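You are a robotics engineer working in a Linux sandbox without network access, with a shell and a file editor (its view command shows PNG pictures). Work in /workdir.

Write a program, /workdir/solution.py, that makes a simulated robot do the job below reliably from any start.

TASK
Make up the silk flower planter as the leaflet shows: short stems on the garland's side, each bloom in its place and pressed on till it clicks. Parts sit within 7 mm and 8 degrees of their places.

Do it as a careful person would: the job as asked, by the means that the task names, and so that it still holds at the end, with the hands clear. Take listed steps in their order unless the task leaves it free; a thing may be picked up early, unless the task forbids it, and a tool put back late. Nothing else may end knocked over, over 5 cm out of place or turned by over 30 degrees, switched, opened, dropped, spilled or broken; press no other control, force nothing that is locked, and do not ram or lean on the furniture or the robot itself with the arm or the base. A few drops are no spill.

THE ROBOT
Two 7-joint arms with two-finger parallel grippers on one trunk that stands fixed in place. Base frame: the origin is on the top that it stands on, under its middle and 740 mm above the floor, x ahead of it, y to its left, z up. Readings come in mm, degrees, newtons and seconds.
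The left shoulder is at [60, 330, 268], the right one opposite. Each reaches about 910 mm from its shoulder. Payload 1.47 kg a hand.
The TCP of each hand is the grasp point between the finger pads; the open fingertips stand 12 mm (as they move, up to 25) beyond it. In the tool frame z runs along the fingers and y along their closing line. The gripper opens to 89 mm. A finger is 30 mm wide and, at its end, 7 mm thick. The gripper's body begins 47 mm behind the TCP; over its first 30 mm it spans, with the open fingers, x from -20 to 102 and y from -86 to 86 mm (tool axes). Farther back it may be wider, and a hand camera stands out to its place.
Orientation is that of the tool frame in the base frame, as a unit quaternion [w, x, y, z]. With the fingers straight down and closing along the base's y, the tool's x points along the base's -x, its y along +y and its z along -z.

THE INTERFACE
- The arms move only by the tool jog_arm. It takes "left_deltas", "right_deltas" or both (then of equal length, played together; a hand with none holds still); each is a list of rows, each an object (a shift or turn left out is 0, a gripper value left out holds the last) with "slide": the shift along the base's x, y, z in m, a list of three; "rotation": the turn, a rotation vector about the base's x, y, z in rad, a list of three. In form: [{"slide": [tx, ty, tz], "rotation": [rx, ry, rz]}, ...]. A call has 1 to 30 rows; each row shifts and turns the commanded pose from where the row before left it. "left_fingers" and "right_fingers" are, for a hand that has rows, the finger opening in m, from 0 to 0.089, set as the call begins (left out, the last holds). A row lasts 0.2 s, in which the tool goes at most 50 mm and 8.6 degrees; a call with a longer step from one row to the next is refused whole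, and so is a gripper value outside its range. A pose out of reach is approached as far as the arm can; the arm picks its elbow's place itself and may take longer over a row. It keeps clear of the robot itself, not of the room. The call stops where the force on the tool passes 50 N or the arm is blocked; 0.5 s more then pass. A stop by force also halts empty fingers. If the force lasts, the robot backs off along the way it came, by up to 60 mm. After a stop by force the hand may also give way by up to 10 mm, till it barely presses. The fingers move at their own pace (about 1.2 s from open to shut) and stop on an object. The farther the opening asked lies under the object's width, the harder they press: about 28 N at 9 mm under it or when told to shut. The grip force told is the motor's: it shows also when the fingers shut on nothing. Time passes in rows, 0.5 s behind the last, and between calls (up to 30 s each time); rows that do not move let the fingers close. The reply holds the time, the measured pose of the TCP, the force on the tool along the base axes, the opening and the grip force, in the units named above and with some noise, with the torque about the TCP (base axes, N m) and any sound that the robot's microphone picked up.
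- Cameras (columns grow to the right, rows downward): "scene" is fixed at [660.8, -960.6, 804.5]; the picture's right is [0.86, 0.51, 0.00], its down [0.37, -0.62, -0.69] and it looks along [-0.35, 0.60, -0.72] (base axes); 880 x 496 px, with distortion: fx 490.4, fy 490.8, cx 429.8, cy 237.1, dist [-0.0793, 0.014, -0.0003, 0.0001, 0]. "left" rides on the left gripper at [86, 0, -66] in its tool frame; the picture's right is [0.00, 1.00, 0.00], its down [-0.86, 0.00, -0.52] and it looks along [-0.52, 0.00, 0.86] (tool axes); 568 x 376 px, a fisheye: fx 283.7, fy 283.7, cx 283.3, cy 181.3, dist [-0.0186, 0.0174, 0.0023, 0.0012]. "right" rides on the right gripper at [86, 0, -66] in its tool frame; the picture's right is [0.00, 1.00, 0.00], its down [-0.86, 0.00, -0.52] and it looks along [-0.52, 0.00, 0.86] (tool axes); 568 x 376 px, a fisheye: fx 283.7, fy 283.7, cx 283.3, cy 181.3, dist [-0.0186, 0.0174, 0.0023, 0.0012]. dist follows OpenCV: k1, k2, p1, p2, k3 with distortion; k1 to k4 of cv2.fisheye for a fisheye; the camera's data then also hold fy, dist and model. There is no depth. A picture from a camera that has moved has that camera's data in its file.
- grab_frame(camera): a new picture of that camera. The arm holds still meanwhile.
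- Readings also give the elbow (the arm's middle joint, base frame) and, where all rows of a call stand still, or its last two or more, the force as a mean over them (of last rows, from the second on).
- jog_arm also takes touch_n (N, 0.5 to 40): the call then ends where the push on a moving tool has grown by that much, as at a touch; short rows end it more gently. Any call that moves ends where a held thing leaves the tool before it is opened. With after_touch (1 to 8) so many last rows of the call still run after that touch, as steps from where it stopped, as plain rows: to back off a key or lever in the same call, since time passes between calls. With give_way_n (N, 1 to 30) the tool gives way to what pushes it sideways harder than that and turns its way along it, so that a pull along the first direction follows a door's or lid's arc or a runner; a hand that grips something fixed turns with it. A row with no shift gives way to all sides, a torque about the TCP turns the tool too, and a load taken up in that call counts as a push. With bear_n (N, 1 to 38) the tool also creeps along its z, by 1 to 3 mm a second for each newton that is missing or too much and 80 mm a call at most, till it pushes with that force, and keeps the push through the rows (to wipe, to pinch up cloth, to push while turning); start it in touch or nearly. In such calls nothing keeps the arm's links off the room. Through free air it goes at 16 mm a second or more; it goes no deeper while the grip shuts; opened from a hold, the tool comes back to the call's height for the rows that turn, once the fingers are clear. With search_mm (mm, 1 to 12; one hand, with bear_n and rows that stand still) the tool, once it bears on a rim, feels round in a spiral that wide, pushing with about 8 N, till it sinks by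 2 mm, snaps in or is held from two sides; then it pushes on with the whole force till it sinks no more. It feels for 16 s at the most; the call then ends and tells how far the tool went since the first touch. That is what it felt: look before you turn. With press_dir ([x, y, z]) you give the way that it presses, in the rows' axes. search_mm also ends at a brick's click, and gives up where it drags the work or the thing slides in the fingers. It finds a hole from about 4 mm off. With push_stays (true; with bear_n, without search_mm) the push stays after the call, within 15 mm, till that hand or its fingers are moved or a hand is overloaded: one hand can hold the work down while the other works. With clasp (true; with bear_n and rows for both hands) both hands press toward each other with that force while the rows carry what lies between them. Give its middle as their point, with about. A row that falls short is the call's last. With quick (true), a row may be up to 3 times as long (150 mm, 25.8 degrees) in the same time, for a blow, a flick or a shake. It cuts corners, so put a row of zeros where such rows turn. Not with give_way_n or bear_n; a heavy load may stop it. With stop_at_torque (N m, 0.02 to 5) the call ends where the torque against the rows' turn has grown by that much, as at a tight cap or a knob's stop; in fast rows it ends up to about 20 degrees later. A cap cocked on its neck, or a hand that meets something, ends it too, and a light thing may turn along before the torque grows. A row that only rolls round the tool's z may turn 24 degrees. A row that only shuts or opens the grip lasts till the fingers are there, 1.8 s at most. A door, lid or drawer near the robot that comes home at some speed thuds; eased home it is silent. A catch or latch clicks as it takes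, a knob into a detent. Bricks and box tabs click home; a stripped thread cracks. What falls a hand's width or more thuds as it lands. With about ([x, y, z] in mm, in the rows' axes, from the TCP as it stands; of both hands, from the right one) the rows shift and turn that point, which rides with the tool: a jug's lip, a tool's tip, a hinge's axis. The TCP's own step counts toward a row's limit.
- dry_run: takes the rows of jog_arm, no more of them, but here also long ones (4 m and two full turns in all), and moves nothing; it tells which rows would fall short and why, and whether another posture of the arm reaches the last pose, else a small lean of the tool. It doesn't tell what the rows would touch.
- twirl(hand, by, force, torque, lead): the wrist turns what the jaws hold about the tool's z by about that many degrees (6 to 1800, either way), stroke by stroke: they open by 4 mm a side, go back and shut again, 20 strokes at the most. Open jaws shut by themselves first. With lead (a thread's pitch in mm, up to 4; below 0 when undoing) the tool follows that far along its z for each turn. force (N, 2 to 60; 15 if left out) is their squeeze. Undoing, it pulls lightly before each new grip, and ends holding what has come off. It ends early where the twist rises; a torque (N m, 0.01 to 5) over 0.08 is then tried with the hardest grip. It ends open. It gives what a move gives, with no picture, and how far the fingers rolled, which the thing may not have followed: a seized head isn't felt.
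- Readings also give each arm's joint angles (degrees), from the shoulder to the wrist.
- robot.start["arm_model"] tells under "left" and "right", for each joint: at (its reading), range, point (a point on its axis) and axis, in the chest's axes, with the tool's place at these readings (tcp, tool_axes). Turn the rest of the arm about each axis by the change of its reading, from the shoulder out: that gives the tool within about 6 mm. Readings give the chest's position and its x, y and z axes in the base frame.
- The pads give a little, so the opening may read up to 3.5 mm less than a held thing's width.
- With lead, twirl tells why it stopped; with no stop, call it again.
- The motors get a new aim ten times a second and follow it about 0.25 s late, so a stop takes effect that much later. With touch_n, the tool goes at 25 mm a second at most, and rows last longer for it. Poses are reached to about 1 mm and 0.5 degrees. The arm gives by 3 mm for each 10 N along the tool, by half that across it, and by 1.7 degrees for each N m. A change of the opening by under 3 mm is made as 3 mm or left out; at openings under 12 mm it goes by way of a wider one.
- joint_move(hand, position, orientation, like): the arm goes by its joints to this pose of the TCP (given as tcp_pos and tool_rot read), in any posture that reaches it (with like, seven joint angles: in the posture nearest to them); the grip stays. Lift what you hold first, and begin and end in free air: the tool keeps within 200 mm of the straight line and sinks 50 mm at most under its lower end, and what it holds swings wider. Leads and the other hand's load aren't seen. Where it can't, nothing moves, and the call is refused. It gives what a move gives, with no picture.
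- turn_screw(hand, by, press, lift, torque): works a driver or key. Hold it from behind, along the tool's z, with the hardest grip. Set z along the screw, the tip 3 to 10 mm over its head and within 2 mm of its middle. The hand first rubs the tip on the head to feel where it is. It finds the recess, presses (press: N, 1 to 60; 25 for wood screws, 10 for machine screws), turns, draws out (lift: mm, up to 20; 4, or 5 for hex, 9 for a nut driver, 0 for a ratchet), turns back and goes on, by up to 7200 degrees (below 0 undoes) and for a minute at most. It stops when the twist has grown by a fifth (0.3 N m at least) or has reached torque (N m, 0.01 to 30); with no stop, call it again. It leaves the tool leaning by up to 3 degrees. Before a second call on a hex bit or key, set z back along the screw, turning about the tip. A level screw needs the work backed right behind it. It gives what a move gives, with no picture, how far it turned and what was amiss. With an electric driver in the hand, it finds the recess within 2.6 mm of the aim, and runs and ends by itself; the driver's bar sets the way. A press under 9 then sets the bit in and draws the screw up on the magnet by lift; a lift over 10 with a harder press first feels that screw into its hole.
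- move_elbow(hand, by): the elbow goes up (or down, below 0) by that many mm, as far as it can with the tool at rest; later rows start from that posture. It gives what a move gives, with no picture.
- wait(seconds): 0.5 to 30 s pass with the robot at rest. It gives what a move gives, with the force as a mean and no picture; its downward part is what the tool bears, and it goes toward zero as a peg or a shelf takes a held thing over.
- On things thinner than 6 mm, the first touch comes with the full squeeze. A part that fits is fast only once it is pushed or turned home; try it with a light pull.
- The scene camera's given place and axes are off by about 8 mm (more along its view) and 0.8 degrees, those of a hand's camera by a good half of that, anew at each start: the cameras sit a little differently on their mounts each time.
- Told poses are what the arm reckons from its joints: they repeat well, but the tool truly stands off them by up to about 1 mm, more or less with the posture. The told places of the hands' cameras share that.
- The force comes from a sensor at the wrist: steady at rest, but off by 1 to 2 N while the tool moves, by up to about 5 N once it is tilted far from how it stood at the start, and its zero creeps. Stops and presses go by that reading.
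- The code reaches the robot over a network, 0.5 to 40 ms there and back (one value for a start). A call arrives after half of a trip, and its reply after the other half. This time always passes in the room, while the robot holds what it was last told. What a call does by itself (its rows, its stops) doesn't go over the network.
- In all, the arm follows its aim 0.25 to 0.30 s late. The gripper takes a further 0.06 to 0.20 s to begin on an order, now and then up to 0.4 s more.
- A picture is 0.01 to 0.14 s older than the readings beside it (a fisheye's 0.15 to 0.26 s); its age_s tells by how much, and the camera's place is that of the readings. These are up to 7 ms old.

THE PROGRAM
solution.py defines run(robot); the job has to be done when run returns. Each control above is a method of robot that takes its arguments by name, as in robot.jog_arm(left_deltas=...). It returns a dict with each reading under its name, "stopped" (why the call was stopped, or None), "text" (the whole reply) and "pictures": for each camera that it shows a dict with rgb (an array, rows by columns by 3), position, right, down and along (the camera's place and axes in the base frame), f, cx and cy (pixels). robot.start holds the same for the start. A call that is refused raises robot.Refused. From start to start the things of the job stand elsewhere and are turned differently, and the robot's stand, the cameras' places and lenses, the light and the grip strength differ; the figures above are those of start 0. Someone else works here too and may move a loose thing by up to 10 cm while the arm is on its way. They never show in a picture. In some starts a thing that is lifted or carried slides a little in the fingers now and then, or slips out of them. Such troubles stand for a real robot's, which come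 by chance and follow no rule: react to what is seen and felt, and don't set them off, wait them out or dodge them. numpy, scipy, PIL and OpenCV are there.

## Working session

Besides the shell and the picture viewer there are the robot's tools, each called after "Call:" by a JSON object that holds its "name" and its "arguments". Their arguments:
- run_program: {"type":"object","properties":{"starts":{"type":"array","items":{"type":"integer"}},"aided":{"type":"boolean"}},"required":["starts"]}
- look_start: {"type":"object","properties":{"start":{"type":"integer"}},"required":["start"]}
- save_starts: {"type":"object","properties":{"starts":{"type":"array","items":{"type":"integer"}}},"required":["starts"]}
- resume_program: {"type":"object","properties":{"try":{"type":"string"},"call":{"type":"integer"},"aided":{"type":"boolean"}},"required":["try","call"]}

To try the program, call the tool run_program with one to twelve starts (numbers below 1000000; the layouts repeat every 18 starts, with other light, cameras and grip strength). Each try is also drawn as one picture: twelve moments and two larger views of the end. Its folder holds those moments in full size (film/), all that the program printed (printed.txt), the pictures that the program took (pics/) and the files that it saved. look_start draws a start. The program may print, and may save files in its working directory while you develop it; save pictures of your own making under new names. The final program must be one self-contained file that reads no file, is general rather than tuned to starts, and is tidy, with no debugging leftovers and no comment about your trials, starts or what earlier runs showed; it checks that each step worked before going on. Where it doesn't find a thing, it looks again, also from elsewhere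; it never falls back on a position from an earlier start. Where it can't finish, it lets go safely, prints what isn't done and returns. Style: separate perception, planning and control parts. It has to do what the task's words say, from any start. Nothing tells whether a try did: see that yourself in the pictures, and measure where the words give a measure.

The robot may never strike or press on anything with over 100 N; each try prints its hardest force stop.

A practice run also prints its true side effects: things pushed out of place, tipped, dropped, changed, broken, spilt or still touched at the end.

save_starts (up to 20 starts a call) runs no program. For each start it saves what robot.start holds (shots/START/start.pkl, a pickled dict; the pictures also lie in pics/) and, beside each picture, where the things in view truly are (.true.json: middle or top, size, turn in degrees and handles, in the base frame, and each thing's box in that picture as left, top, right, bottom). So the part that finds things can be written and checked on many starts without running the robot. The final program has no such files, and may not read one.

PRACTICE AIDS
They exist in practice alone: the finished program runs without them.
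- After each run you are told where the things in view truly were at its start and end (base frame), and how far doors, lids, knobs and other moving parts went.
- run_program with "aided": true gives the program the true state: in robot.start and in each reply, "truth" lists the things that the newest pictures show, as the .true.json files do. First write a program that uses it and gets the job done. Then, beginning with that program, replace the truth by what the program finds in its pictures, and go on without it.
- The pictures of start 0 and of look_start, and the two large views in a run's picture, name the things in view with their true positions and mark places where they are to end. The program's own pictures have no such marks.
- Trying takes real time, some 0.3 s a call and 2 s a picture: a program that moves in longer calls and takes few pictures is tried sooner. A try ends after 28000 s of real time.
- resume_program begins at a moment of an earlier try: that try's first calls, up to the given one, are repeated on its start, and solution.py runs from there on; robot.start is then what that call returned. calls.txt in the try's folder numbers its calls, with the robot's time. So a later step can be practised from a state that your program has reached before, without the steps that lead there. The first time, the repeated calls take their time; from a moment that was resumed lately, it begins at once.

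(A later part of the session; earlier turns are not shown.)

```bash
cd /workdir && cat src/k_kin.py src/l_body.py src/m_world.py src/n_route.py src/o_look.py
```

```text
# ======================================================================================
# Planning
# ======================================================================================

class Kinematics:
    """One arm's joints. All methods work on many postures at once (rows of seven degrees)."""

    def __init__(self, model, chest):
        self.low, self.high = np.array(model["range"], float).T
        frame = Pose(chest)
        self.points, self.axes = [], []
        for point, axis, at in zip(model["point"], model["axis"], model["at"]):
            self.points.append(frame.out(point))
            self.axes.append(frame.R @ unit(axis))
            frame = frame * Pose().turned(turn(axis, -at), np.array(point))
        self.points, self.axes = np.array(self.points), np.array(self.axes)
        tool_axes = Rotation.from_matrix(np.array(model["tool_axes"]).T).as_matrix()
        self.tool = frame * Pose(model["tcp"], tool_axes)
        self.shoulder = self.points[0]
        self._cross = np.array([np.cross(np.eye(3), a) for a in self.axes])

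    def links(self, q):
        """Turn and shift of the foot and the seven links from the posture with all joints at 0."""
        q = np.radians(np.atleast_2d(q))
        R = np.empty((len(q), 8, 3, 3))
        t = np.zeros((len(q), 8, 3))
        R[:, 0] = np.eye(3)
        sin, versine = np.sin(q)[..., None, None], 1 - np.cos(q)[..., None, None]
        joint = np.eye(3) + sin * self._cross + versine * (self._cross @ self._cross)
        for i in range(7):
            R[:, i + 1] = R[:, i] @ joint[:, i]
            t[:, i + 1] = t[:, i] + (R[:, i] - R[:, i + 1]) @ self.points[i]
        return R, t

    def tool_poses(self, R, t):
        return t[:, 7] + R[:, 7] @ self.tool.p, R[:, 7] @ self.tool.R

    def pose(self, q):
        p, R = self.tool_poses(*self.links(q))
        return Pose(p[0], R[0])

    def room(self, q):
        """Degrees to the nearest end of a joint's range."""
        return np.minimum(q - self.low, self.high - q).min(-1)

    def solve(self, p, R, seeds, steps=30, centring=0.0):
        """Postures near the seeds that put the tool at places p with axes R, and which of them do."""
        q = np.array(seeds, float)
        lever = 250.0
        middle, half = (self.low + self.high) / 2, (self.high - self.low) / 2
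        for step in range(steps + 1):
            link_R, link_t = self.links(q)
            tool_p, tool_R = self.tool_poses(link_R, link_t)
            spin = Rotation.from_matrix(R @ tool_R.transpose(0, 2, 1)).as_rotvec()
            error = np.concatenate([(p - tool_p) / lever, spin], 1)
            size = norm(error)
            if step == steps or (not centring and size.max() < 2e-4):
                break
            axes = np.einsum("nkij,kj->nki", link_R[:, :7], self.axes)
            points = np.einsum("nkij,kj->nki", link_R[:, :7], self.points) + link_t[:, :7]
            Jt = np.concatenate([np.cross(axes, tool_p[:, None] - points) / lever, axes], 2)
            J = Jt.transpose(0, 2, 1)
            pull = -centring * ((q - middle) / half) ** 3 * (step < steps - 6)
            damping = (1e-5 + 0.05 * np.minimum(size, 1) ** 2)[:, None, None] * np.eye(6)
            wanted = error[..., None] - J @ pull[..., None]
            move = (Jt @ np.linalg.solve(J @ Jt + damping, wanted))[..., 0] + pull
            move *= np.minimum(1, 0.6 / np.maximum(np.abs(move).max(1, keepdims=True), 1e-9))
            q = np.clip(q + np.degrees(move), self.low, self.high)
        return q, size < 2e-3


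def mirrored(spheres, signs):
    return np.vstack([spheres, spheres * [*signs, 1]])


# The right arm's foot and first six links, from the shoulder, with all joints at 0. The left is its mirror image.
LINK_SPHERES = [
    beads((0, 0, -250, 52), (0, 0, -130, 50)),
    beads((0, 0, -90, 50), (0, 0, 0, 52)),
    beads((0, 82, 0, 54), (0, 78, 85, 48), (0, 0, 110, 50), (0, 0, 170, 47)),
    beads((0, 0, 205, 47), (52, 0, 293, 52)),
    beads((52, -82, 293, 52), (-20, -75, 355, 46), (-25, 0, 385, 46), (-25, 0, 440, 44)),
    beads((-25, 0, 470, 43), (-25, -50, 530, 38), (-25, -58, 635, 42)),
    beads((-25, 12, 635, 44), (-101, 0, 630, 44), (-101, 0, 700, 41)),
]
BACK_OF_HAND = np.vstack([
    beads((0, 0, -175, 40), (0, 0, -150, 39)),
    mirrored(beads((0, 16, -125, 37), (2, 22, -95, 31), (4, 28, -70, 26)), (1, -1, 1)),
    beads((4, -40, -59, 13), (4, 40, -59, 13), spacing=1.6),
    mirrored(beads((-10, -40, -56, 11), (-10, 40, -56, 11), spacing=1.3) - [4, 0, 0, 0], (-1, 1, 1)) + [4, 0, 0, 0],
    mirrored(beads((-45, 7, -110, 17), (-45, 7, -92, 17), spacing=1.2), (1, -1, 1)),
    beads((42, 0, -118, 9), (76, 0, -94, 9), spacing=1.6),
    [(91, 0, -81, 20), (0, -44, -166, 12), (0, 44, -166, 12)],
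])
FINGER_HALF_WIDTH = 15.5


def fingertip(opening):
    """How far the fingertips stand beyond the TCP."""
    return np.sqrt(55.0 ** 2 - (opening / 2 - 9) ** 2) - 30


def hand_spheres(opening):
    """The gripper at this opening as spheres in the tool frame."""
    y, tip = opening / 2, fingertip(opening)
    pad = [(x, y + 3.3, tip - z, 3.5) for x in np.linspace(-12.3, 12.3, 5) for z in np.linspace(3.3, 36, 6)]
    crank = np.interp(opening, (0, 44, 89), (44, 62, 78)), np.interp(opening, (0, 8, 44, 89), (-43, -45, -51, -70))
    finger = np.vstack([
        pad,
        [(x, y + thick, tip - 0.3, 0.3) for x in (0.3 - FINGER_HALF_WIDTH, FINGER_HALF_WIDTH - 0.3) for thick in (0.3, 6.2)],
        beads((0, y + 6, tip - 15, 8), (0, y + 6, tip - 36, 8), spacing=1.3),
        mirrored(beads((7, y + 11, tip - 45, 8), (7, 20, -75, 8), spacing=2.0)[:3], (-1, 1, 1)),
        beads((0, y + 19, tip - 53, 8), (0, *crank, 8), (0, 46, crank[1] - 14, 8), spacing=9),
        [(0, (y + 19 + crank[0]) / 2, (tip - 53 + crank[1]) / 2, 8)],
    ])
    return np.vstack([BACK_OF_HAND, mirrored(finger, (1, -1, 1))])


class Unexplored:
    """All that might stand on the table before it has been looked at. Nothing tall stands at the arms' feet."""

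    def __init__(self, table, feet):
        self.table, self.feet = table, level(feet)
        self.bounds = np.array([-2000, -2000, 0]), np.array([2000, 2000, 275])

    def distance(self, points):
        top = np.interp(cdist(level(points), self.feet).min(1), (170, 260), (150, 275))
        return np.where(self.table.holds(points, -40), points[:, 2] - top, FAR)


TABLE_TOP = Box(Pose(), (-2000, -2000, -300), (2000, 2000, 0))
CAMERA_POLE = [Turned((-12, 0, 0), UP, [(0, 52), (105, 52), (150, 30), (640, 30), (650, 100), (950, 100)]),
               Box(Pose(), (-115, -28, 85), (48, 28, 115))]
POLE_SPHERES = np.vstack([beads((-12, 0, 10, 62), (-12, 0, 100, 58)), beads((-12, 0, 140, 36), (-12, 0, 650, 36)),
                          beads((-100, 0, 100, 32), (25, 0, 100, 32))])


def carried(spheres, R, t):
    """Centres of these spheres for each of many turns and shifts."""
    return spheres[:, :3] @ R.transpose(0, 2, 1) + t[:, None]


class Arm(Kinematics):
    """An arm's joints together with its shape. It doesn't lean far back, nor straighten its elbow or wrist."""
    LEAST = (-180, -72, -180, 33, -180, 6, -180)

    def __init__(self, hand, model, chest):
        super().__init__(model, chest)
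        side = 1 if hand == "right" else -1
        self.hand, self.low = hand, np.maximum(self.low, self.LEAST)
        self.shape = [spheres * [1, side, 1, 1] + [*self.shoulder, 0] for spheres in LINK_SPHERES]
        self.link_of = np.concatenate([[k] * len(spheres) for k, spheres in enumerate(self.shape)])
        self.link_radii = np.concatenate([spheres[:, 3] for spheres in self.shape])
        self.flange = np.array([[*(level(self.shoulder) + 45 * heading(yaw)), 28] for yaw in range(0, 360, 30)])

    def link_centres(self, R, t):
        return np.concatenate([carried(spheres, R[:, k], t[:, k]) for k, spheres in enumerate(self.shape)], 1)

    def solids(self, q, tool_spheres, berth=0.0):
        """The arm at rest as an obstacle, from its foot out; all but the foot is thicker by the berth."""
        centres = self.link_centres(*self.links(q))[0]
        links = np.column_stack([centres, self.link_radii + berth * (self.link_of >= 2)])
        tool = placed_spheres(tool_spheres, self.pose(q)) + [0, 0, 0, berth]
        return [Balls(links[self.link_of < 2]), Balls(links[(self.link_of >= 2) & (self.link_of < 5)]),
                Balls(links[self.link_of >= 5]), Balls(tool)]


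class Space:
    """Where one arm may go, with its gripper and load as given, among the solids of the room and the robot."""
    LINK_GAP, ROBOT_GAP, FOOT_GAP, SELF_GAP, JOINT_GAP = 22.0, 22.0, 44.0, 6.0, 7.0

    def __init__(self, arm, tool_spheres, room, robot):
        self.arm, self.tool_spheres, self.room, self.robot = arm, tool_spheres, room, robot

    def among(self, room):
        return Space(self.arm, self.tool_spheres, room, self.robot)

    def tool_gap(self, p, R):
        """The gap between the room and the gripper with its load, for many poses."""
        return clearance(self.room, carried(self.tool_spheres, R, p), self.tool_spheres[:, 3]).min(1)

    def arm_slack(self, q):
        """What is left of the safety gaps that concern the links and the robot itself."""
        arm = self.arm
        R, t = arm.links(q)
        p, tool_R = arm.tool_poses(R, t)
        links, radii = arm.link_centres(R, t), arm.link_radii
        moving = arm.link_of >= 2
        bulky = self.tool_spheres[self.tool_spheres[:, 3] > 7.5]
        tool = carried(bulky, tool_R, p)
        slack = [clearance(self.room, links[:, moving], radii[moving]).min(1) - self.LINK_GAP,
                 clearance(self.robot, links[:, moving], radii[moving]).min(1) - self.ROBOT_GAP,
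                 clearance(self.robot, tool, bulky[:, 3]).min(1) - self.ROBOT_GAP + 10,
                 3 * (arm.room(q) - self.JOINT_GAP)]
        for near, far, far_radii, gap in (
                (arm.link_of == 0, tool, bulky[:, 3], self.FOOT_GAP),
                (arm.link_of <= 3, tool, bulky[:, 3], self.ROBOT_GAP),
                (arm.link_of == 4, tool, bulky[:, 3], self.SELF_GAP),
                (arm.link_of == 5, tool[:, bulky[:, 2] > -140], bulky[bulky[:, 2] > -140, 3], self.SELF_GAP),
                (arm.link_of <= 2, links[:, arm.link_of >= 5], radii[arm.link_of >= 5], self.SELF_GAP + 8),
                (arm.link_of <= 1, links[:, arm.link_of == 4], radii[arm.link_of == 4], self.SELF_GAP + 8)):
            a = links[:, near]
            square = (a * a).sum(-1)[:, :, None] + (far * far).sum(-1)[:, None] - 2 * a @ far.transpose(0, 2, 1)
            slack.append((np.sqrt(np.maximum(square, 0)) - radii[near, None] - far_radii).min((1, 2)) - gap)
        return np.min(slack, 0)

    def slack(self, q, gap):
        """Above 0 where the postures are free, with this gap round the gripper."""
        q = np.atleast_2d(q)
        return np.minimum(self.arm_slack(q), self.tool_gap(*self.arm.tool_poses(*self.arm.links(q))) - gap)


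JOINT_WEIGHT = np.array([1.0, 1.0, 0.8, 0.8, 0.55, 0.55, 0.3])
TRAVEL_GAP = 22.0


def effort(a, b):
    return norm((a - b) * JOINT_WEIGHT)


def strain(q):
    """How far postures are from an easy one: elbow up, joints well inside their ranges and out of line."""
    q = np.atleast_2d(q)
    return (0.5 * np.abs(q[:, 2]) + 0.25 * np.abs(q[:, 4]) + np.maximum(np.abs(q[:, 1]) - 65, 0)
            + 1.5 * np.maximum(np.abs(q[:, [0, 2, 4, 6]]) - 145, 0).sum(1)
            + 2.0 * np.maximum(55 - q[:, 3], 0) + 1.5 * np.maximum(np.abs(q[:, 5] - 90) - 60, 0))


def seed_postures(arm, p, count):
    """Rough postures from which to solve for each of the places p; count for each."""
    p = np.repeat(p, count, 0)
    way = np.degrees(np.arctan2(*(p - arm.shoulder)[:, [1, 0]].T)) * arm.axes[0][2]
    seeds = RANDOM.normal([0, 0, 0, 110, 0, 70, 0], [30, 25, 35, 20, 60, 45, 100], (len(p), 7))
    seeds[:, 0] += way
    return np.clip(seeds, arm.low + 10, arm.high - 10)


def postures(space, poses, count=10, near=None):
    """Free postures for the poses, as (index of the pose, joints, slack)."""
    p, R = np.array([pose.p for pose in poses]), np.array([pose.R for pose in poses])
    seeds = seed_postures(space.arm, p, count)
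    if near is not None:
        seeds[::count] = near
    index = np.repeat(np.arange(len(poses)), count)
    q, solved = space.arm.solve(p[index], R[index], seeds, steps=24, centring=0.25)
    index, q = index[solved], q[solved]
    slack = space.arm_slack(q) if len(q) else np.zeros(0)
    return index[slack > 0], q[slack > 0], slack[slack > 0]


def follow(space, q, poses):
    """The postures that straight moves through the poses lead to from q, or None where they are not free."""
    here, path = space.arm.pose(q), [q]
    for pose in poses:
        distance, angle = here.gap(pose)
        for share in np.linspace(0, 1, int(max(distance / 30, angle / 10)) + 2)[1:]:
            step = here.toward(pose, share)
            q, solved = space.arm.solve(step.p, step.R, path[-1][None], steps=8)
            if not solved[0] or np.abs(q[0] - path[-1]).max() > 28:
                return None
            path.append(q[0])
        here = pose
    path = np.array(path)
    return path if space.arm_slack(path).min() > min(-4, space.arm_slack(path[:1])[0] - 2) else None


def route(space, start, goal):
    """Postures to pass, each in a straight line of the joints, from start to goal; None if none is found."""
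    ends = np.array([start, goal])
    lack = np.maximum(1.0 - space.slack(ends, TRAVEL_GAP), 0)
    if lack[1] > TRAVEL_GAP + 6:
        return None

    def free(a, b):
        """The share of the way from a to b that is free. Near the ends, the gaps may be as small as there."""
        q = np.linspace(a, b, int(effort(a, b) / 1.2) + 2)
        pardon = np.max([lack[k] * np.clip(1.15 - effort(q, ends[k]) / 25, 0, 1) for k in (0, 1)], 0)
        for first in range(0, len(q), 24):
            hits = np.flatnonzero(space.slack(q[first:first + 24], TRAVEL_GAP) + pardon[first:first + 24] < 0)
            if len(hits):
                return max(first + hits[0] - 2, 0) / (len(q) - 1)
        return 1.0

    if free(start, goal) == 1:
        return [goal]
    trees = [[(start, None)], [(goal, None)]]
    for tree in trees:
        pose = space.arm.pose(tree[0][0])
        for rise in (60, 130, 220):
            q, solved = space.arm.solve(pose.p + rise * UP, pose.R, tree[-1][0][None])
            if solved[0] and free(tree[-1][0], q[0]) == 1:
                tree.append((q[0], tree[-1]))

    def grow(tree, target):
        parent = min(tree, key=lambda node: effort(node[0], target))
        share = free(parent[0], target)
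        if share == 1 or share * effort(parent[0], target) > 4:
            tree.append((parent[0] + share * (target - parent[0]), parent))
            return tree[-1], share == 1
        return None, False

    def trail(node):
        return [] if node is None else trail(node[1]) + [node[0]]

    for attempt in range(400):
        side = attempt % 2
        if attempt < 2:
            node = trees[side][-1]
        else:
            blend = start + RANDOM.random() * (goal - start)
            spread = min(20 + attempt / 3, 70) / JOINT_WEIGHT ** 0.7
            node, _ = grow(trees[side], np.clip(RANDOM.normal(blend, spread), space.arm.low, space.arm.high))
        if node is None:
            continue
        other, joined = grow(trees[1 - side], node[0])
        if joined:
            a, b = (node, other) if side == 0 else (other, node)
            return shortened(trail(a) + trail(b)[::-1][1:], free)[1:]
    return None


def shortened(path, free):
    for _ in range(2):
        kept = [path[0]]
        at = 0
        while at < len(path) - 1:
            at = next((k for k in range(len(path) - 1, at + 1, -1) if free(path[at], path[k]) == 1), at + 1)
            kept.append(path[at])
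        for k in range(1, len(kept) - 1):
            for share in (0.6, 0.3):
                nearer = kept[k] + share * ((kept[k - 1] + kept[k + 1]) / 2 - kept[k])
                if free(kept[k - 1], nearer) == 1 and free(nearer, kept[k + 1]) == 1:
                    kept[k] = nearer
                    break
        path = kept
    return path


HAND_EYE = Pose((86, 0, -66), axes_from((-0.517, 0, 0.856), (0, 1, 0)))


def looking(target, distance, slant, yaw, aim=(0.0, 0.0)):
    """The tool pose whose camera looks at the target toward this yaw, slanted from straight down.

    The target then shows so many degrees to the right of the picture's middle, and so many away from the fingers."""
    along = heading(yaw) * np.sin(np.radians(slant)) - UP * np.cos(np.radians(slant))
    sight = Pose(target - distance * along, axes_from(along, heading(yaw + 90)))
    return sight * Pose(R=turn((1, 0, 0), aim[1]) @ turn((0, 1, 0), aim[0])).inverse() * HAND_EYE.inverse()


def viewpoints(target, distance, slant, yaw, side, taken, room):
    """Tool poses for a close picture from one side (-1, 0 or 1) of a yaw, and what each costs.

    They keep away from the views already taken, and from lines of sight through bulky things in the room."""
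    poses, costs = [], []
    for swing, steeper, farther in itertools.product((0, -15, 15, -35, 35, -60, 60, -100, 100, 180), (0, 14, -12, 30), (0, 45, 100)):
        pose = looking(target, distance + farther, slant - steeper, yaw + 32 * side + swing, (-12 * side, 9))
        apart = min((angle_between((pose * HAND_EYE).p - target, view.pose.p - target) for view in taken), default=90)
        if slant - steeper >= 0 and apart > 14:
            poses.append(pose)
            costs.append(0.7 * abs(swing) + abs(steeper) + 0.35 * farther + 4 * max(28 - apart, 0))
    sights = target + unit([(pose * HAND_EYE).p - target for pose in poses])[:, None] * np.arange(38, distance, 12)[:, None]
    bulky = [solid for solid in room if not isinstance(solid, Turned) or solid.outline[:, 1].max() > 10 and not isinstance(solid, Foliage)]
    return poses, costs + 7 * np.clip(12 - clearance(bulky, sights, 0.0).min(1), 0, 12)


def best_posture(space, here, poses, costs):
    """The easiest free posture for one of the poses, as (index, joints); None if there is none."""
    gaps = space.tool_gap(np.array([pose.p for pose in poses]), np.array([pose.R for pose in poses]))
    free = [k for k in np.argsort(costs, kind="stable") if gaps[k] > TRAVEL_GAP]
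    for first in range(0, len(free), 24):
        batch = np.array(free[first:first + 24])
        index, q, slack = postures(space, [poses[k] for k in batch], max(8, 96 // len(batch)), here)
        if len(q):
            best = np.argmin(costs[batch[index]] + strain(q) + 0.3 * effort(q, here) - np.minimum(slack, 15))
            return batch[index[best]], q[best]
    return None


def parking(space, here, work):
    """A posture close by in which the arm is drawn back from the work, a solid."""
    q = RANDOM.uniform([here[0] - 130, -50, 0, 50, 0, 25, here[6]], [here[0] + 130, 10, 0, 130, 0, 100, here[6]], (400, 7))
    q = q[space.slack(q, TRAVEL_GAP) > 15]
    R, t = space.arm.links(q)
    p, tool_R = space.arm.tool_poses(R, t)
    centres = np.concatenate([space.arm.link_centres(R, t), carried(space.tool_spheres[::12], tool_R, p)], 1)
    intrusion = np.maximum(150 - work.distance(centres), 0).mean(1)
    ranked = q[np.argsort(intrusion + 0.15 * effort(q, here) + 0.3 * strain(q))]
    if not len(ranked):
        raise Trouble(f"the {space.arm.hand} arm finds no place to wait")
    direct = (goal for goal in ranked[:60] if space.slack(np.linspace(here, goal, 40)[8:], TRAVEL_GAP).min() > 0)
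    return next(direct, ranked[0])


def spots_to_survey(view, table, shoulders):
    """The spots within the arms' reach at which the fixed camera does not show bare table."""
    spots = table.points(35.0).reshape(-1, 3)
    reach = cdist(spots, level(shoulders)).min(1)
    spots = spots[(reach < 800) & (reach > 70) & (spots[:, 0] > -40) & (table.wall().distance(spots) > 70)]
    bare = cv2.erode((view.classes == TABLE).astype(np.uint8), np.ones((21, 21)))
    return spots[view.read(bare, view.pixels(spots)) == 0]


class Coverage:
    """Which spots have been seen steeply from how many places, and where a camera would add most."""

    def __init__(self, spots, height):
        self.spots, self.eyes, self.counts, self.wanted = spots, [], np.zeros(len(spots)), 4
        eyes = np.unique(np.round(level(spots) / 130), axis=0) * 130 + height * UP
        self.poses = [looking(eye, 0, 18, yaw) for eye in eyes for yaw in range(0, 360, 45)]

    def _seen(self, view, eye):
        return view.read(~view.hidden, view.pixels(self.spots, eye)) & (angle_between(eye.p - self.spots, UP) < 50)

    def add(self, view):
        self.counts += self._seen(view, view.pose)
        self.eyes.append(view.pose.p)

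    def viewpoints(self, sample):
        """The tool poses for pictures that are worth taking, and their costs; the sample is any picture of that hand."""
        lack = np.maximum(self.wanted - self.counts, 0)
        eyes = [pose * HAND_EYE for pose in self.poses]
        gains = np.array([(cdist([eye.p], self.eyes).min() > 120) * lack[self._seen(sample, eye)].sum() for eye in eyes])
        useful = np.flatnonzero(gains > 18)
        return [self.poses[k] for k in useful], -200 * gains[useful] / max(gains.max(), 1)
```

```bash
cd /workdir && cat src/p_grasp.py
```

```text
@dataclass
class Hold:
    """A way to grip: the thing as it then lies in the tool frame, the opening to come with and the one to ask."""
    load: object
    opening: float
    squeeze: float
    cost: float

    def tool_poses(self, thing):
        own = self.load.frames()[0].inverse()
        return [frame * own for frame in thing.frames()]

    def reach_down(self):
        """How much of a stem stands out beyond the fingers, toward its foot."""
        return ((np.array([(x, 0, fingertip(7)) for x in (-FINGER_HALF_WIDTH, FINGER_HALF_WIDTH)]) - self.load.foot)
                @ self.load.axis).min()


def holder_holds():
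    """The holder hangs by the middle of its top edges, with the tool upright or slanted along it."""
    families = []
    for slant in (0, -13, 13, -25, 25):
        axes = turn((0, 1, 0), slant + 180)
        corner = np.array([-FINGER_HALF_WIDTH * np.sign(axes[0, 2] * abs(slant)), 0, fingertip(56)])
        top = Pose(corner * [0.3, 1, 1] + (13.5 + 0.7 * corner[0] * axes[0, 2]) * axes[:, 2], axes)
        holder = Crate("holder", top * Pose(-SIZES["holder"][2] * UP))
        families.append([Hold(holder, opening, 46, abs(slant) + 76 - opening) for opening in (76, 68)])
    return families


def stem_holds(stem, mounting):
    """Stems are held in a corner of the pads, under the leaves or else over them. Above 0, the slant turns the foot
    toward the camera. The bite is how far the corner reaches past the stem. A standing stem turns its leaves aside."""
    slants = (45, 55, 36, 65) if mounting else (90, -90, 70, -115, 45, -135)
    bites = (10, 8, 6, 4.5, 3.3) if mounting else (10, 8, 6, 4.5, 3.3, 2.4)
    spans = {52: 0, 108: 70} if stem.kind == "short" else {76: 0, 64: 8, 90: 12, 103: 25, **({} if mounting else {48: 40, 163: 70})}
    families, pads = [], hand_spheres(8)
    for top, slant in itertools.product(spans, slants):
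        axis, inward = turn((0, 1, 0), slant) @ -UP, np.sign(slant) * turn((0, 1, 0), slant)[:, 0]
        corner = np.array([-FINGER_HALF_WIDTH * np.sign(inward[0] + 1e-9 * slant), 0, fingertip(7)])
        families.append([])
        for bite, opening in itertools.product(bites, (26, 17)):
            along = top - min(bite * abs(axis[2] / axis[0]), 14) if abs(slant) <= 90 else top - 22
            load = Part(stem.kind, corner + bite * inward - along * axis, axis)
            cost = spans[top] + 10 * slants.index(slant) + 200 / bite - 20 + 1.5 * (26 - opening)
            if stem.lean < 45 or clearance([load.leaves()], pads[:, :3], pads[:, 3]).min() > -3.5:
                families[-1].append(Hold(load, opening, 0, cost))
    return [family for family in families if family]


def bloom_holds(bloom):
    """Blooms are held by their waist near a corner of the pads, with the socket slanted toward the camera.

    One that is upside down is best held from far aside, so that it can be laid on its side."""
    families, slants = [], (-141, 116, -146, 165, 145, -165) if bloom.overturned else (30, 37, 22, 44, 12)
    for slant in slants:
        axis = turn((0, 1, 0), slant) @ -UP
        families.append([])
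        for inset, opening in itertools.product((11, 7), (62, 53)):
            point = np.array([(inset - FINGER_HALF_WIDTH) * np.sign(slant), 0, fingertip(BLOOM_WIDTH) - inset])
            cost = 5 * slants.index(slant) + 3 * (11 - inset) + 1.5 * (62 - opening)
            families[-1].append(Hold(Part(bloom.kind, point - BLOOM_WAIST * axis, axis), opening, 35, cost))
    return families


def holds(thing, mounting):
    """Families of holds that turn the arm alike, the best first."""
    if thing.kind == "holder":
        families = holder_holds()
    else:
        families = stem_holds(thing, mounting) if thing.is_stem else bloom_holds(thing)
    return sorted((sorted(family, key=lambda hold: hold.cost) for family in families), key=lambda family: family[0].cost)


@dataclass
class Visit:
    """Straight moves at a thing or its place. The open fingers go between goal and aside; the load goes between
    goal, above and aloft. The posture is that in which the arm begins them."""
    goal: Pose
    aside: Pose
    above: Pose
    aloft: Pose
    cost: float
    posture: np.ndarray = None

    def path(self, picking):
        return [self.aside, self.goal, self.above, self.aloft][::1 if picking else -1]


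@dataclass
class Transfer:
    hand: str
    hold: Hold
    thing: object
    place: object
    pick: Visit
    put: Visit
    mounting: bool

    @property
    def grip_cost(self):
        return self.hold.cost + self.pick.cost

    @property
    def cost(self):
        return self.grip_cost + self.put.cost


HOVER = 65.0
LEAST_GAP, TIGHT_GAP, GOOD_GAP, TABLE_GAP = 1.0, 3.0, 12.0, 1.2


def grasp_gaps(room, centres, radii):
    """Like clearance, but foliage counts as a tight fit even some way into it."""
    leaves = clearance([solid for solid in room if isinstance(solid, Foliage)], centres, radii)
    rest = clearance([solid for solid in room if not isinstance(solid, Foliage)], centres, radii)
    return np.minimum(rest, np.maximum(leaves, TIGHT_GAP + 0.25 * (leaves - TIGHT_GAP)))


def sweep(room, spheres, poses, shifts):
    """For straight ways that begin at the poses, the gap of each sphere at each step."""
    centres = carried(spheres, np.array([pose.R for pose in poses]), np.array([pose.p for pose in poses]))
    return grasp_gaps(room, centres + np.multiply.outer(np.linspace(0, 1, 6), shifts)[:, :, None], spheres[:, 3])


def tightness(gaps):
    """The cost of sweeps; infinite where they come too near."""
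    each = gaps.min(0)
    least = each.min(1)
    costs = 1.5 * norm(np.maximum(GOOD_GAP - each, 0)) + 25 * np.maximum(TIGHT_GAP - least, 0)
    return np.where(least > LEAST_GAP, costs, np.inf)


def ways_out(room, spheres, poses, ways):
    """For each pose, the shift along the best of its ways that leads into free air, and its cost."""
    shifts = HOVER * unit([np.broadcast_to(way, (len(poses), 3)) for way in ways])
    sweeps = [sweep(room, spheres, poses, shift) for shift in shifts]
    costs = np.array([tightness(gaps) + 2 * np.maximum(TRAVEL_GAP - gaps[-1].min(1), 0) + 2 * k for k, gaps in enumerate(sweeps)])
    return shifts[costs.argmin(0), np.arange(len(poses))], costs.min(0)


def free_goals(room, spheres, goals):
    centres = carried(spheres, np.array([goal.R for goal in goals]), np.array([goal.p for goal in goals]))
    above = np.flatnonzero((centres[..., 2] - spheres[:, 3]).min(1) > TABLE_GAP)
    return [goals[k] for k, gap in zip(above, grasp_gaps(room, centres[above], spheres[:, 3]).min(1)) if gap > LEAST_GAP]


def visits(room, hold, thing, rise):
    """The visits at which the gripper stays clear of the room (less the table). The load is free so high above.

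    A stem may graze what it lies against."""
    spheres = hand_spheres(hold.opening)
    goals = free_goals(room, spheres, hold.tool_poses(thing))
    if not goals:
        return []
    back, aboves = -np.array([goal.R[:, 2] for goal in goals]), [goal.shifted(rise * UP) for goal in goals]
    if thing.kind in STEM_LENGTH:
        ways = [level(back), level(back) + 0.2 * UP] if thing.lean < 45 else [UP, back + UP]
    else:
        ways = [UP] if thing.kind == "holder" else [back, thing.axis if thing.lean < 60 else UP, level(back) + 0.3 * UP]
    asides, open_costs = ways_out(room, spheres, goals, ways)
    load, at_rest = hold.load.spheres(), thing.spheres()
    load[:, 3] -= np.maximum(TIGHT_GAP - clearance(room, at_rest[:, :3], at_rest[:, 3]), 0) * (thing.kind in STEM_LENGTH)
    loaded = np.vstack([hand_spheres(hold.squeeze + 9), load])
    alofts, load_costs = ways_out(room, loaded, aboves, [UP, back + UP, level(back) + 0.3 * UP])
    costs = open_costs + 0.5 * load_costs
    if thing.kind in STEM_LENGTH and thing.lean > 45:
        costs += 60 * np.abs([goal.R[2, 1] for goal in goals])
    return [Visit(goal, goal.shifted(aside), above, above.shifted(aloft), cost)
            for goal, aside, above, aloft, cost in zip(goals, asides, aboves, alofts, costs) if np.isfinite(cost)]


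def best_visit(space, here, options, picking):
    """The visit that the arm can make most easily, with its posture; None if it can make none."""
    if not options:
        return None
    options = sorted(options, key=lambda visit: visit.cost)[::len(options) // 25 + 1]
    index, q, slack = postures(space, [visit.path(picking)[0] for visit in options], max(16, 300 // len(options)), here)
    costs = np.array([options[k].cost for k in index]) + 0.5 * strain(q) + 0.08 * effort(q, here) + np.maximum(15 - slack, 0)
    for k in np.argsort(costs)[:24]:
        if follow(space, q[k], options[index[k]].path(picking)[1:]) is not None:
            return replace(options[index[k]], cost=costs[k], posture=q[k])
    return None


def sunk(thing):
    """How far a thing has to rise to be out of the planter or a hole, or off a stem's pin."""
    if thing.kind == "holder":
        return SIZES["planter"][2] - PLANTER_FLOOR if thing.seated else 15.0
    if thing.kind in STEM_LENGTH:
        tops = np.array([SIZES["block"][2], SIZES["holder"][2] + PLANTER_FLOOR]) - thing.foot[2]
        return tops[int(thing.foot[2] > 15)] if thing.lean < 45 else 20.0
    return PIN + 1


def drop_point(hold, place):
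    """Where the load is let go. A stem goes as far down as the fingers allow, and sinks the rest.
    A bloom that is to lie on its side is turned far enough to roll the rest of the way."""
    if place.kind in BLOOMS and place.lean > 45 and not place.overturned:
        return place.placed(Pose().turned(turn(np.cross(UP, place.axis), 76 - place.lean), place.middle).shifted(5.5 * UP))
    if place.kind not in STEM_LENGTH:
        return place
    if place.lean < 45:
        return place.placed(Pose(max(HOLE_DEPTH + 3.5 - hold.reach_down(), 0) * UP))
    spheres = hand_spheres(hold.opening)
    lowest = max((pose.out(spheres[:, :3])[:, 2] - spheres[:, 3]).min() for pose in hold.tool_poses(place))
    return place.placed(Pose(max(2.5 - lowest, 0.5) * UP))


def put_visits(room, hold, place):
    drop = drop_point(hold, place)
    return visits(room, hold, drop, sunk(drop) + 14)


def wary(visit, misses):
    """The visit, at a higher cost if grips like its own have failed."""
    alike = sum(np.all(np.array(visit.goal.gap(miss)) < (7, 20)) for miss in misses)
    return replace(visit, cost=visit.cost + 45 * alike)


def plan_transfer(space, here, room, thing, place, mounting, misses):
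    """The best way for this arm to take the thing to the place; None if there is none."""
    best = None
    for family in holds(thing, mounting):
        if best and family[0].cost > best.cost - 25:
            break
        options = []
        for hold in family:
            if len(options) == 3:
                break
            picks = [wary(visit, misses) for visit in visits(room, hold, thing, sunk(thing) + 14)]
            puts = put_visits(room, hold, place) if picks else []
            if puts:
                options.append((hold.cost + min(v.cost for v in picks) + min(v.cost for v in puts), hold, picks, puts))
        for _, hold, picks, puts in sorted(options, key=lambda option: option[0])[:2]:
            pick = best_visit(space, here, picks, picking=True)
            put = pick and best_visit(space, pick.posture, puts, picking=False)
            if put:
                plan = Transfer(space.arm.hand, hold, thing, place, pick, put, mounting)
                best = min(best or plan, plan, key=lambda plan: plan.cost)
                break
    return best


@dataclass
class Entry:
    """The holder leaning into the planter by one corner, which lies toward its end and its side."""
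    goal: Pose
    corner: np.ndarray
    end: np.ndarray
    side: np.ndarray
    DIP, PLAY, STANDOFF = 7.0, 2.0, 5.0

    def leans(self):
        """Corner down, long edge down, and level."""
        roll = turn(np.cross(UP, self.side), 12)
        return turn(np.cross(UP, self.end), 4) @ roll, roll, np.eye(3)

    def first_offset(self):
        return (SIZES["planter"][2] - PLANTER_FLOOR - self.DIP) * UP - self.STANDOFF * (self.end + self.side)

    def pose(self, lean, offset):
        return self.goal.turned(lean, self.corner).shifted(offset)


def best_entry(space, here, goal, holder):
    """The corner that leaves the gripper most room; the goal is the tool's pose when the holder is seated."""
    options = []
    for signs in itertools.product((1, -1), repeat=2):
        corner = holder.pose.out(np.array([*signs, 0]) * SIZES["holder"] / 2)
        entry = Entry(goal, corner, *(sign * axis for sign, axis in zip(signs, holder.pose.R.T)))
        pose = entry.pose(entry.leans()[0], entry.first_offset())
        path = follow(space, here, [pose])
        if path is not None:
            options.append((space.tool_gap(pose.p[None], pose.R[None])[0] - 0.1 * strain(path[-1])[0], entry))
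    if not options:
        raise Trouble("the arm can't lean the holder into the planter")
    return max(options, key=lambda option: option[0])[1]


def covering(thing, parts):
    """The stems that lie across a thing."""
    if thing.kind == "holder":
        return [part for part in parts if thing.box.distance(part.probes() - 12 * UP).min() < 0]
    line = thing.at(np.linspace(0, thing.length, 40))
    above = []
    for stem in parts:
        if stem is not thing and stem.is_stem:
            points = stem.at(np.linspace(0, stem.length, 60))
            over = (cdist(level(line), level(points)) < (5 if thing.is_stem else 18)) & (points[:, 2] > line[:, 2:] + 2)
            above += [stem] * bool(over.any())
    return above


def resting_ways(thing, spot, outward):
    """The ways in which a thing can rest at a spot, each with its cost for an arm that comes along this bearing."""
    if thing.kind in BLOOMS and not thing.overturned:
        return [(0, Part(thing.kind, spot, UP))]
    ways = []
    for yaw in range(-180, 180, 45):
        if thing.kind == "holder":
            ways.append((0, Crate("holder", upright(spot, outward + yaw))))
        elif thing.is_stem:
            axis = unit(heading(outward + 180 + yaw) + 18 / (thing.length - 42) * UP)
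            ways.append((0.2 * max(abs(yaw) - 60, 0), Part(thing.kind, spot - level(axis) * thing.length / 2 + 3 * UP, axis)))
        else:
            axis = turn(heading(outward + 90 + yaw), ON_ITS_SIDE) @ UP
            ways.append((RANDOM.uniform(0, 20) + 0.1 * abs(yaw), Part(thing.kind, spot + BLOOM_RESTS[ON_ITS_SIDE] * UP - BLOOM_WAIST * axis, axis)))
    return ways


def resting_places(scene, thing, shoulder):
    """Places on bare table at which a thing could be set down, the handiest for an arm first.

    An overturned bloom is laid on its side, or failing that, moved as it is."""
    spots = scene.table.points(45.0).reshape(-1, 3)
    spots = spots[scene.table.holds(spots, 110) & (np.abs(norm(spots - level(shoulder)) - 440) < 230) & (spots[:, 0] > 100)]
    room, options = scene.room([thing]) + scene.fixtures, []
    for spot in spots[clearance(room, spots + 15 * UP, 0.0) > 40]:
        far = 0.1 * abs(norm(spot - level(shoulder)) - 470) + 0.08 * norm(spot - thing.middle)
        options += [(far + cost, place) for cost, place in resting_ways(thing, spot, bearing(spot - shoulder))]
    places = []
    for _, place in sorted(options, key=lambda option: option[0]):
        spheres = place.spheres()
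        if clearance(room, spheres[:, :3], spheres[:, 3]).min() > 28 and all(norm(place.middle - seen.middle) > 40 for seen in places):
            bare, other = votes(shown(scene.views, level(spheres[:, :3]), scene.walls()), TABLE, PALE)
            if (bare > other).mean() > 0.9:
                places.append(place)
                if len(places) == 8:
                    break
    if thing.overturned:
        roomiest = sorted(places, key=lambda place: -clearance(room, place.middle[None], 150.0)[0])[:3]
        places += [Part(thing.kind, level(place.middle) + BLOOM_HEIGHT * UP, -UP) for place in roomiest]
    return places


class Planner:
    """Chooses the arm, the thing and the way. The stations map each hand, the likelier first, to its space and joints;
    the misses are the tool poses of grips that have failed."""
    EASY, HARD = 85.0, 150.0

    def __init__(self, scene, stations, misses):
        self.scene, self.stations, self.misses = scene, stations, misses

    def transfer(self, hand, thing, place, mounting, without=()):
        room = self.scene.room([thing, *without])
        space, here = self.stations[hand]
        if mounting and thing.overturned or norm([thing.middle, place.middle] - space.arm.shoulder).max() > 950:
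            return None
        return plan_transfer(space.among(room + [TABLE_TOP]), here, room, thing, place, mounting, self.misses)

    def direct(self, things, place, without=()):
        """The best way to bring one of the things to the place. A change of arms counts against it."""
        best, least = None, np.inf
        for number, hand in enumerate(self.stations):
            for thing in things if least > self.EASY + 40 * number else []:
                plan = self.transfer(hand, thing, place, True, without)
                if plan and plan.cost + 35 * number < least:
                    best, least = plan, plan.cost + 35 * number
                if least < self.EASY:
                    break
        return best

    def aside(self, thing, place=None):
        """A way to set a thing down where it is free, and from where it can be brought to the place, if one is given."""
        shoulders = [space.arm.shoulder for space, _ in self.stations.values()]
        shoulder = min(shoulders, key=lambda p: norm(p - (place or thing).middle))
        for spot in resting_places(self.scene, thing, shoulder):
            plans = [plan for hand in self.stations if (plan := self.transfer(hand, thing, spot, False))]
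            onward = plans and place and self.direct([spot], place, [thing])
            if plans and (not place or onward and onward.grip_cost < self.EASY):
                return min(plans, key=lambda plan: plan.cost)
        return None

    def can_take(self, thing, without=()):
        room = self.scene.room([thing, *without])
        for family in holds(thing, False):
            options = [visit for hold in family[-3:] for visit in visits(room, hold, thing, sunk(thing) + 14)]
            if any(best_visit(space.among(room + [TABLE_TOP]), here, options, picking=True) for space, here in self.stations.values()):
                return True
        return False

    def blockers(self, thing):
        """The parts that keep a thing from being taken, the worst first."""
        gaps = {part: cdist(part.probes(), thing.probes()).min() for part in self.scene.loose if part is not thing}
        near = [part for part in sorted(gaps, key=gaps.get)[:3] if gaps[part] < 120]
        if self.can_take(thing) or not self.can_take(thing, near):
            return []
        return sorted(near, key=lambda part: not self.can_take(thing, [part]))

    def next_move(self, kind, place):
        """A transfer to the place or else one that prepares it: of a part to a handier spot, or out of the way."""
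        loose = self.scene.loose
        for part in loose:
            if min(solid.distance(part.probes()).min() for solid in place.solids() if not isinstance(solid, Foliage)) < 4:
                plan = part.kind == kind and self.direct([part], place) or self.aside(part)
                if not plan:
                    raise Trouble(f"{name(part)} is in the way of {name(place)}")
                return plan
        things = [self.scene.holder] if kind == "holder" else [part for part in loose if part.kind == kind]
        free = [thing for thing in things if not covering(thing, loose)]
        plan = self.direct(free, place)
        if plan and (plan.cost < self.HARD or plan.grip_cost < self.EASY):
            return plan
        for thing in free:
            detour = self.aside(thing, place)
            if detour and (not plan or detour.pick.cost < plan.pick.cost - 15):
                return detour
        if plan:
            return plan
        for thing in things:
            for part in covering(thing, loose) or self.blockers(thing) or ([thing] if thing.overturned else []):
                detour = not covering(part, loose) and self.aside(part)
                if detour:
                    return detour
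        raise Trouble(f"no way is found to bring {name(place)} to its place")
```

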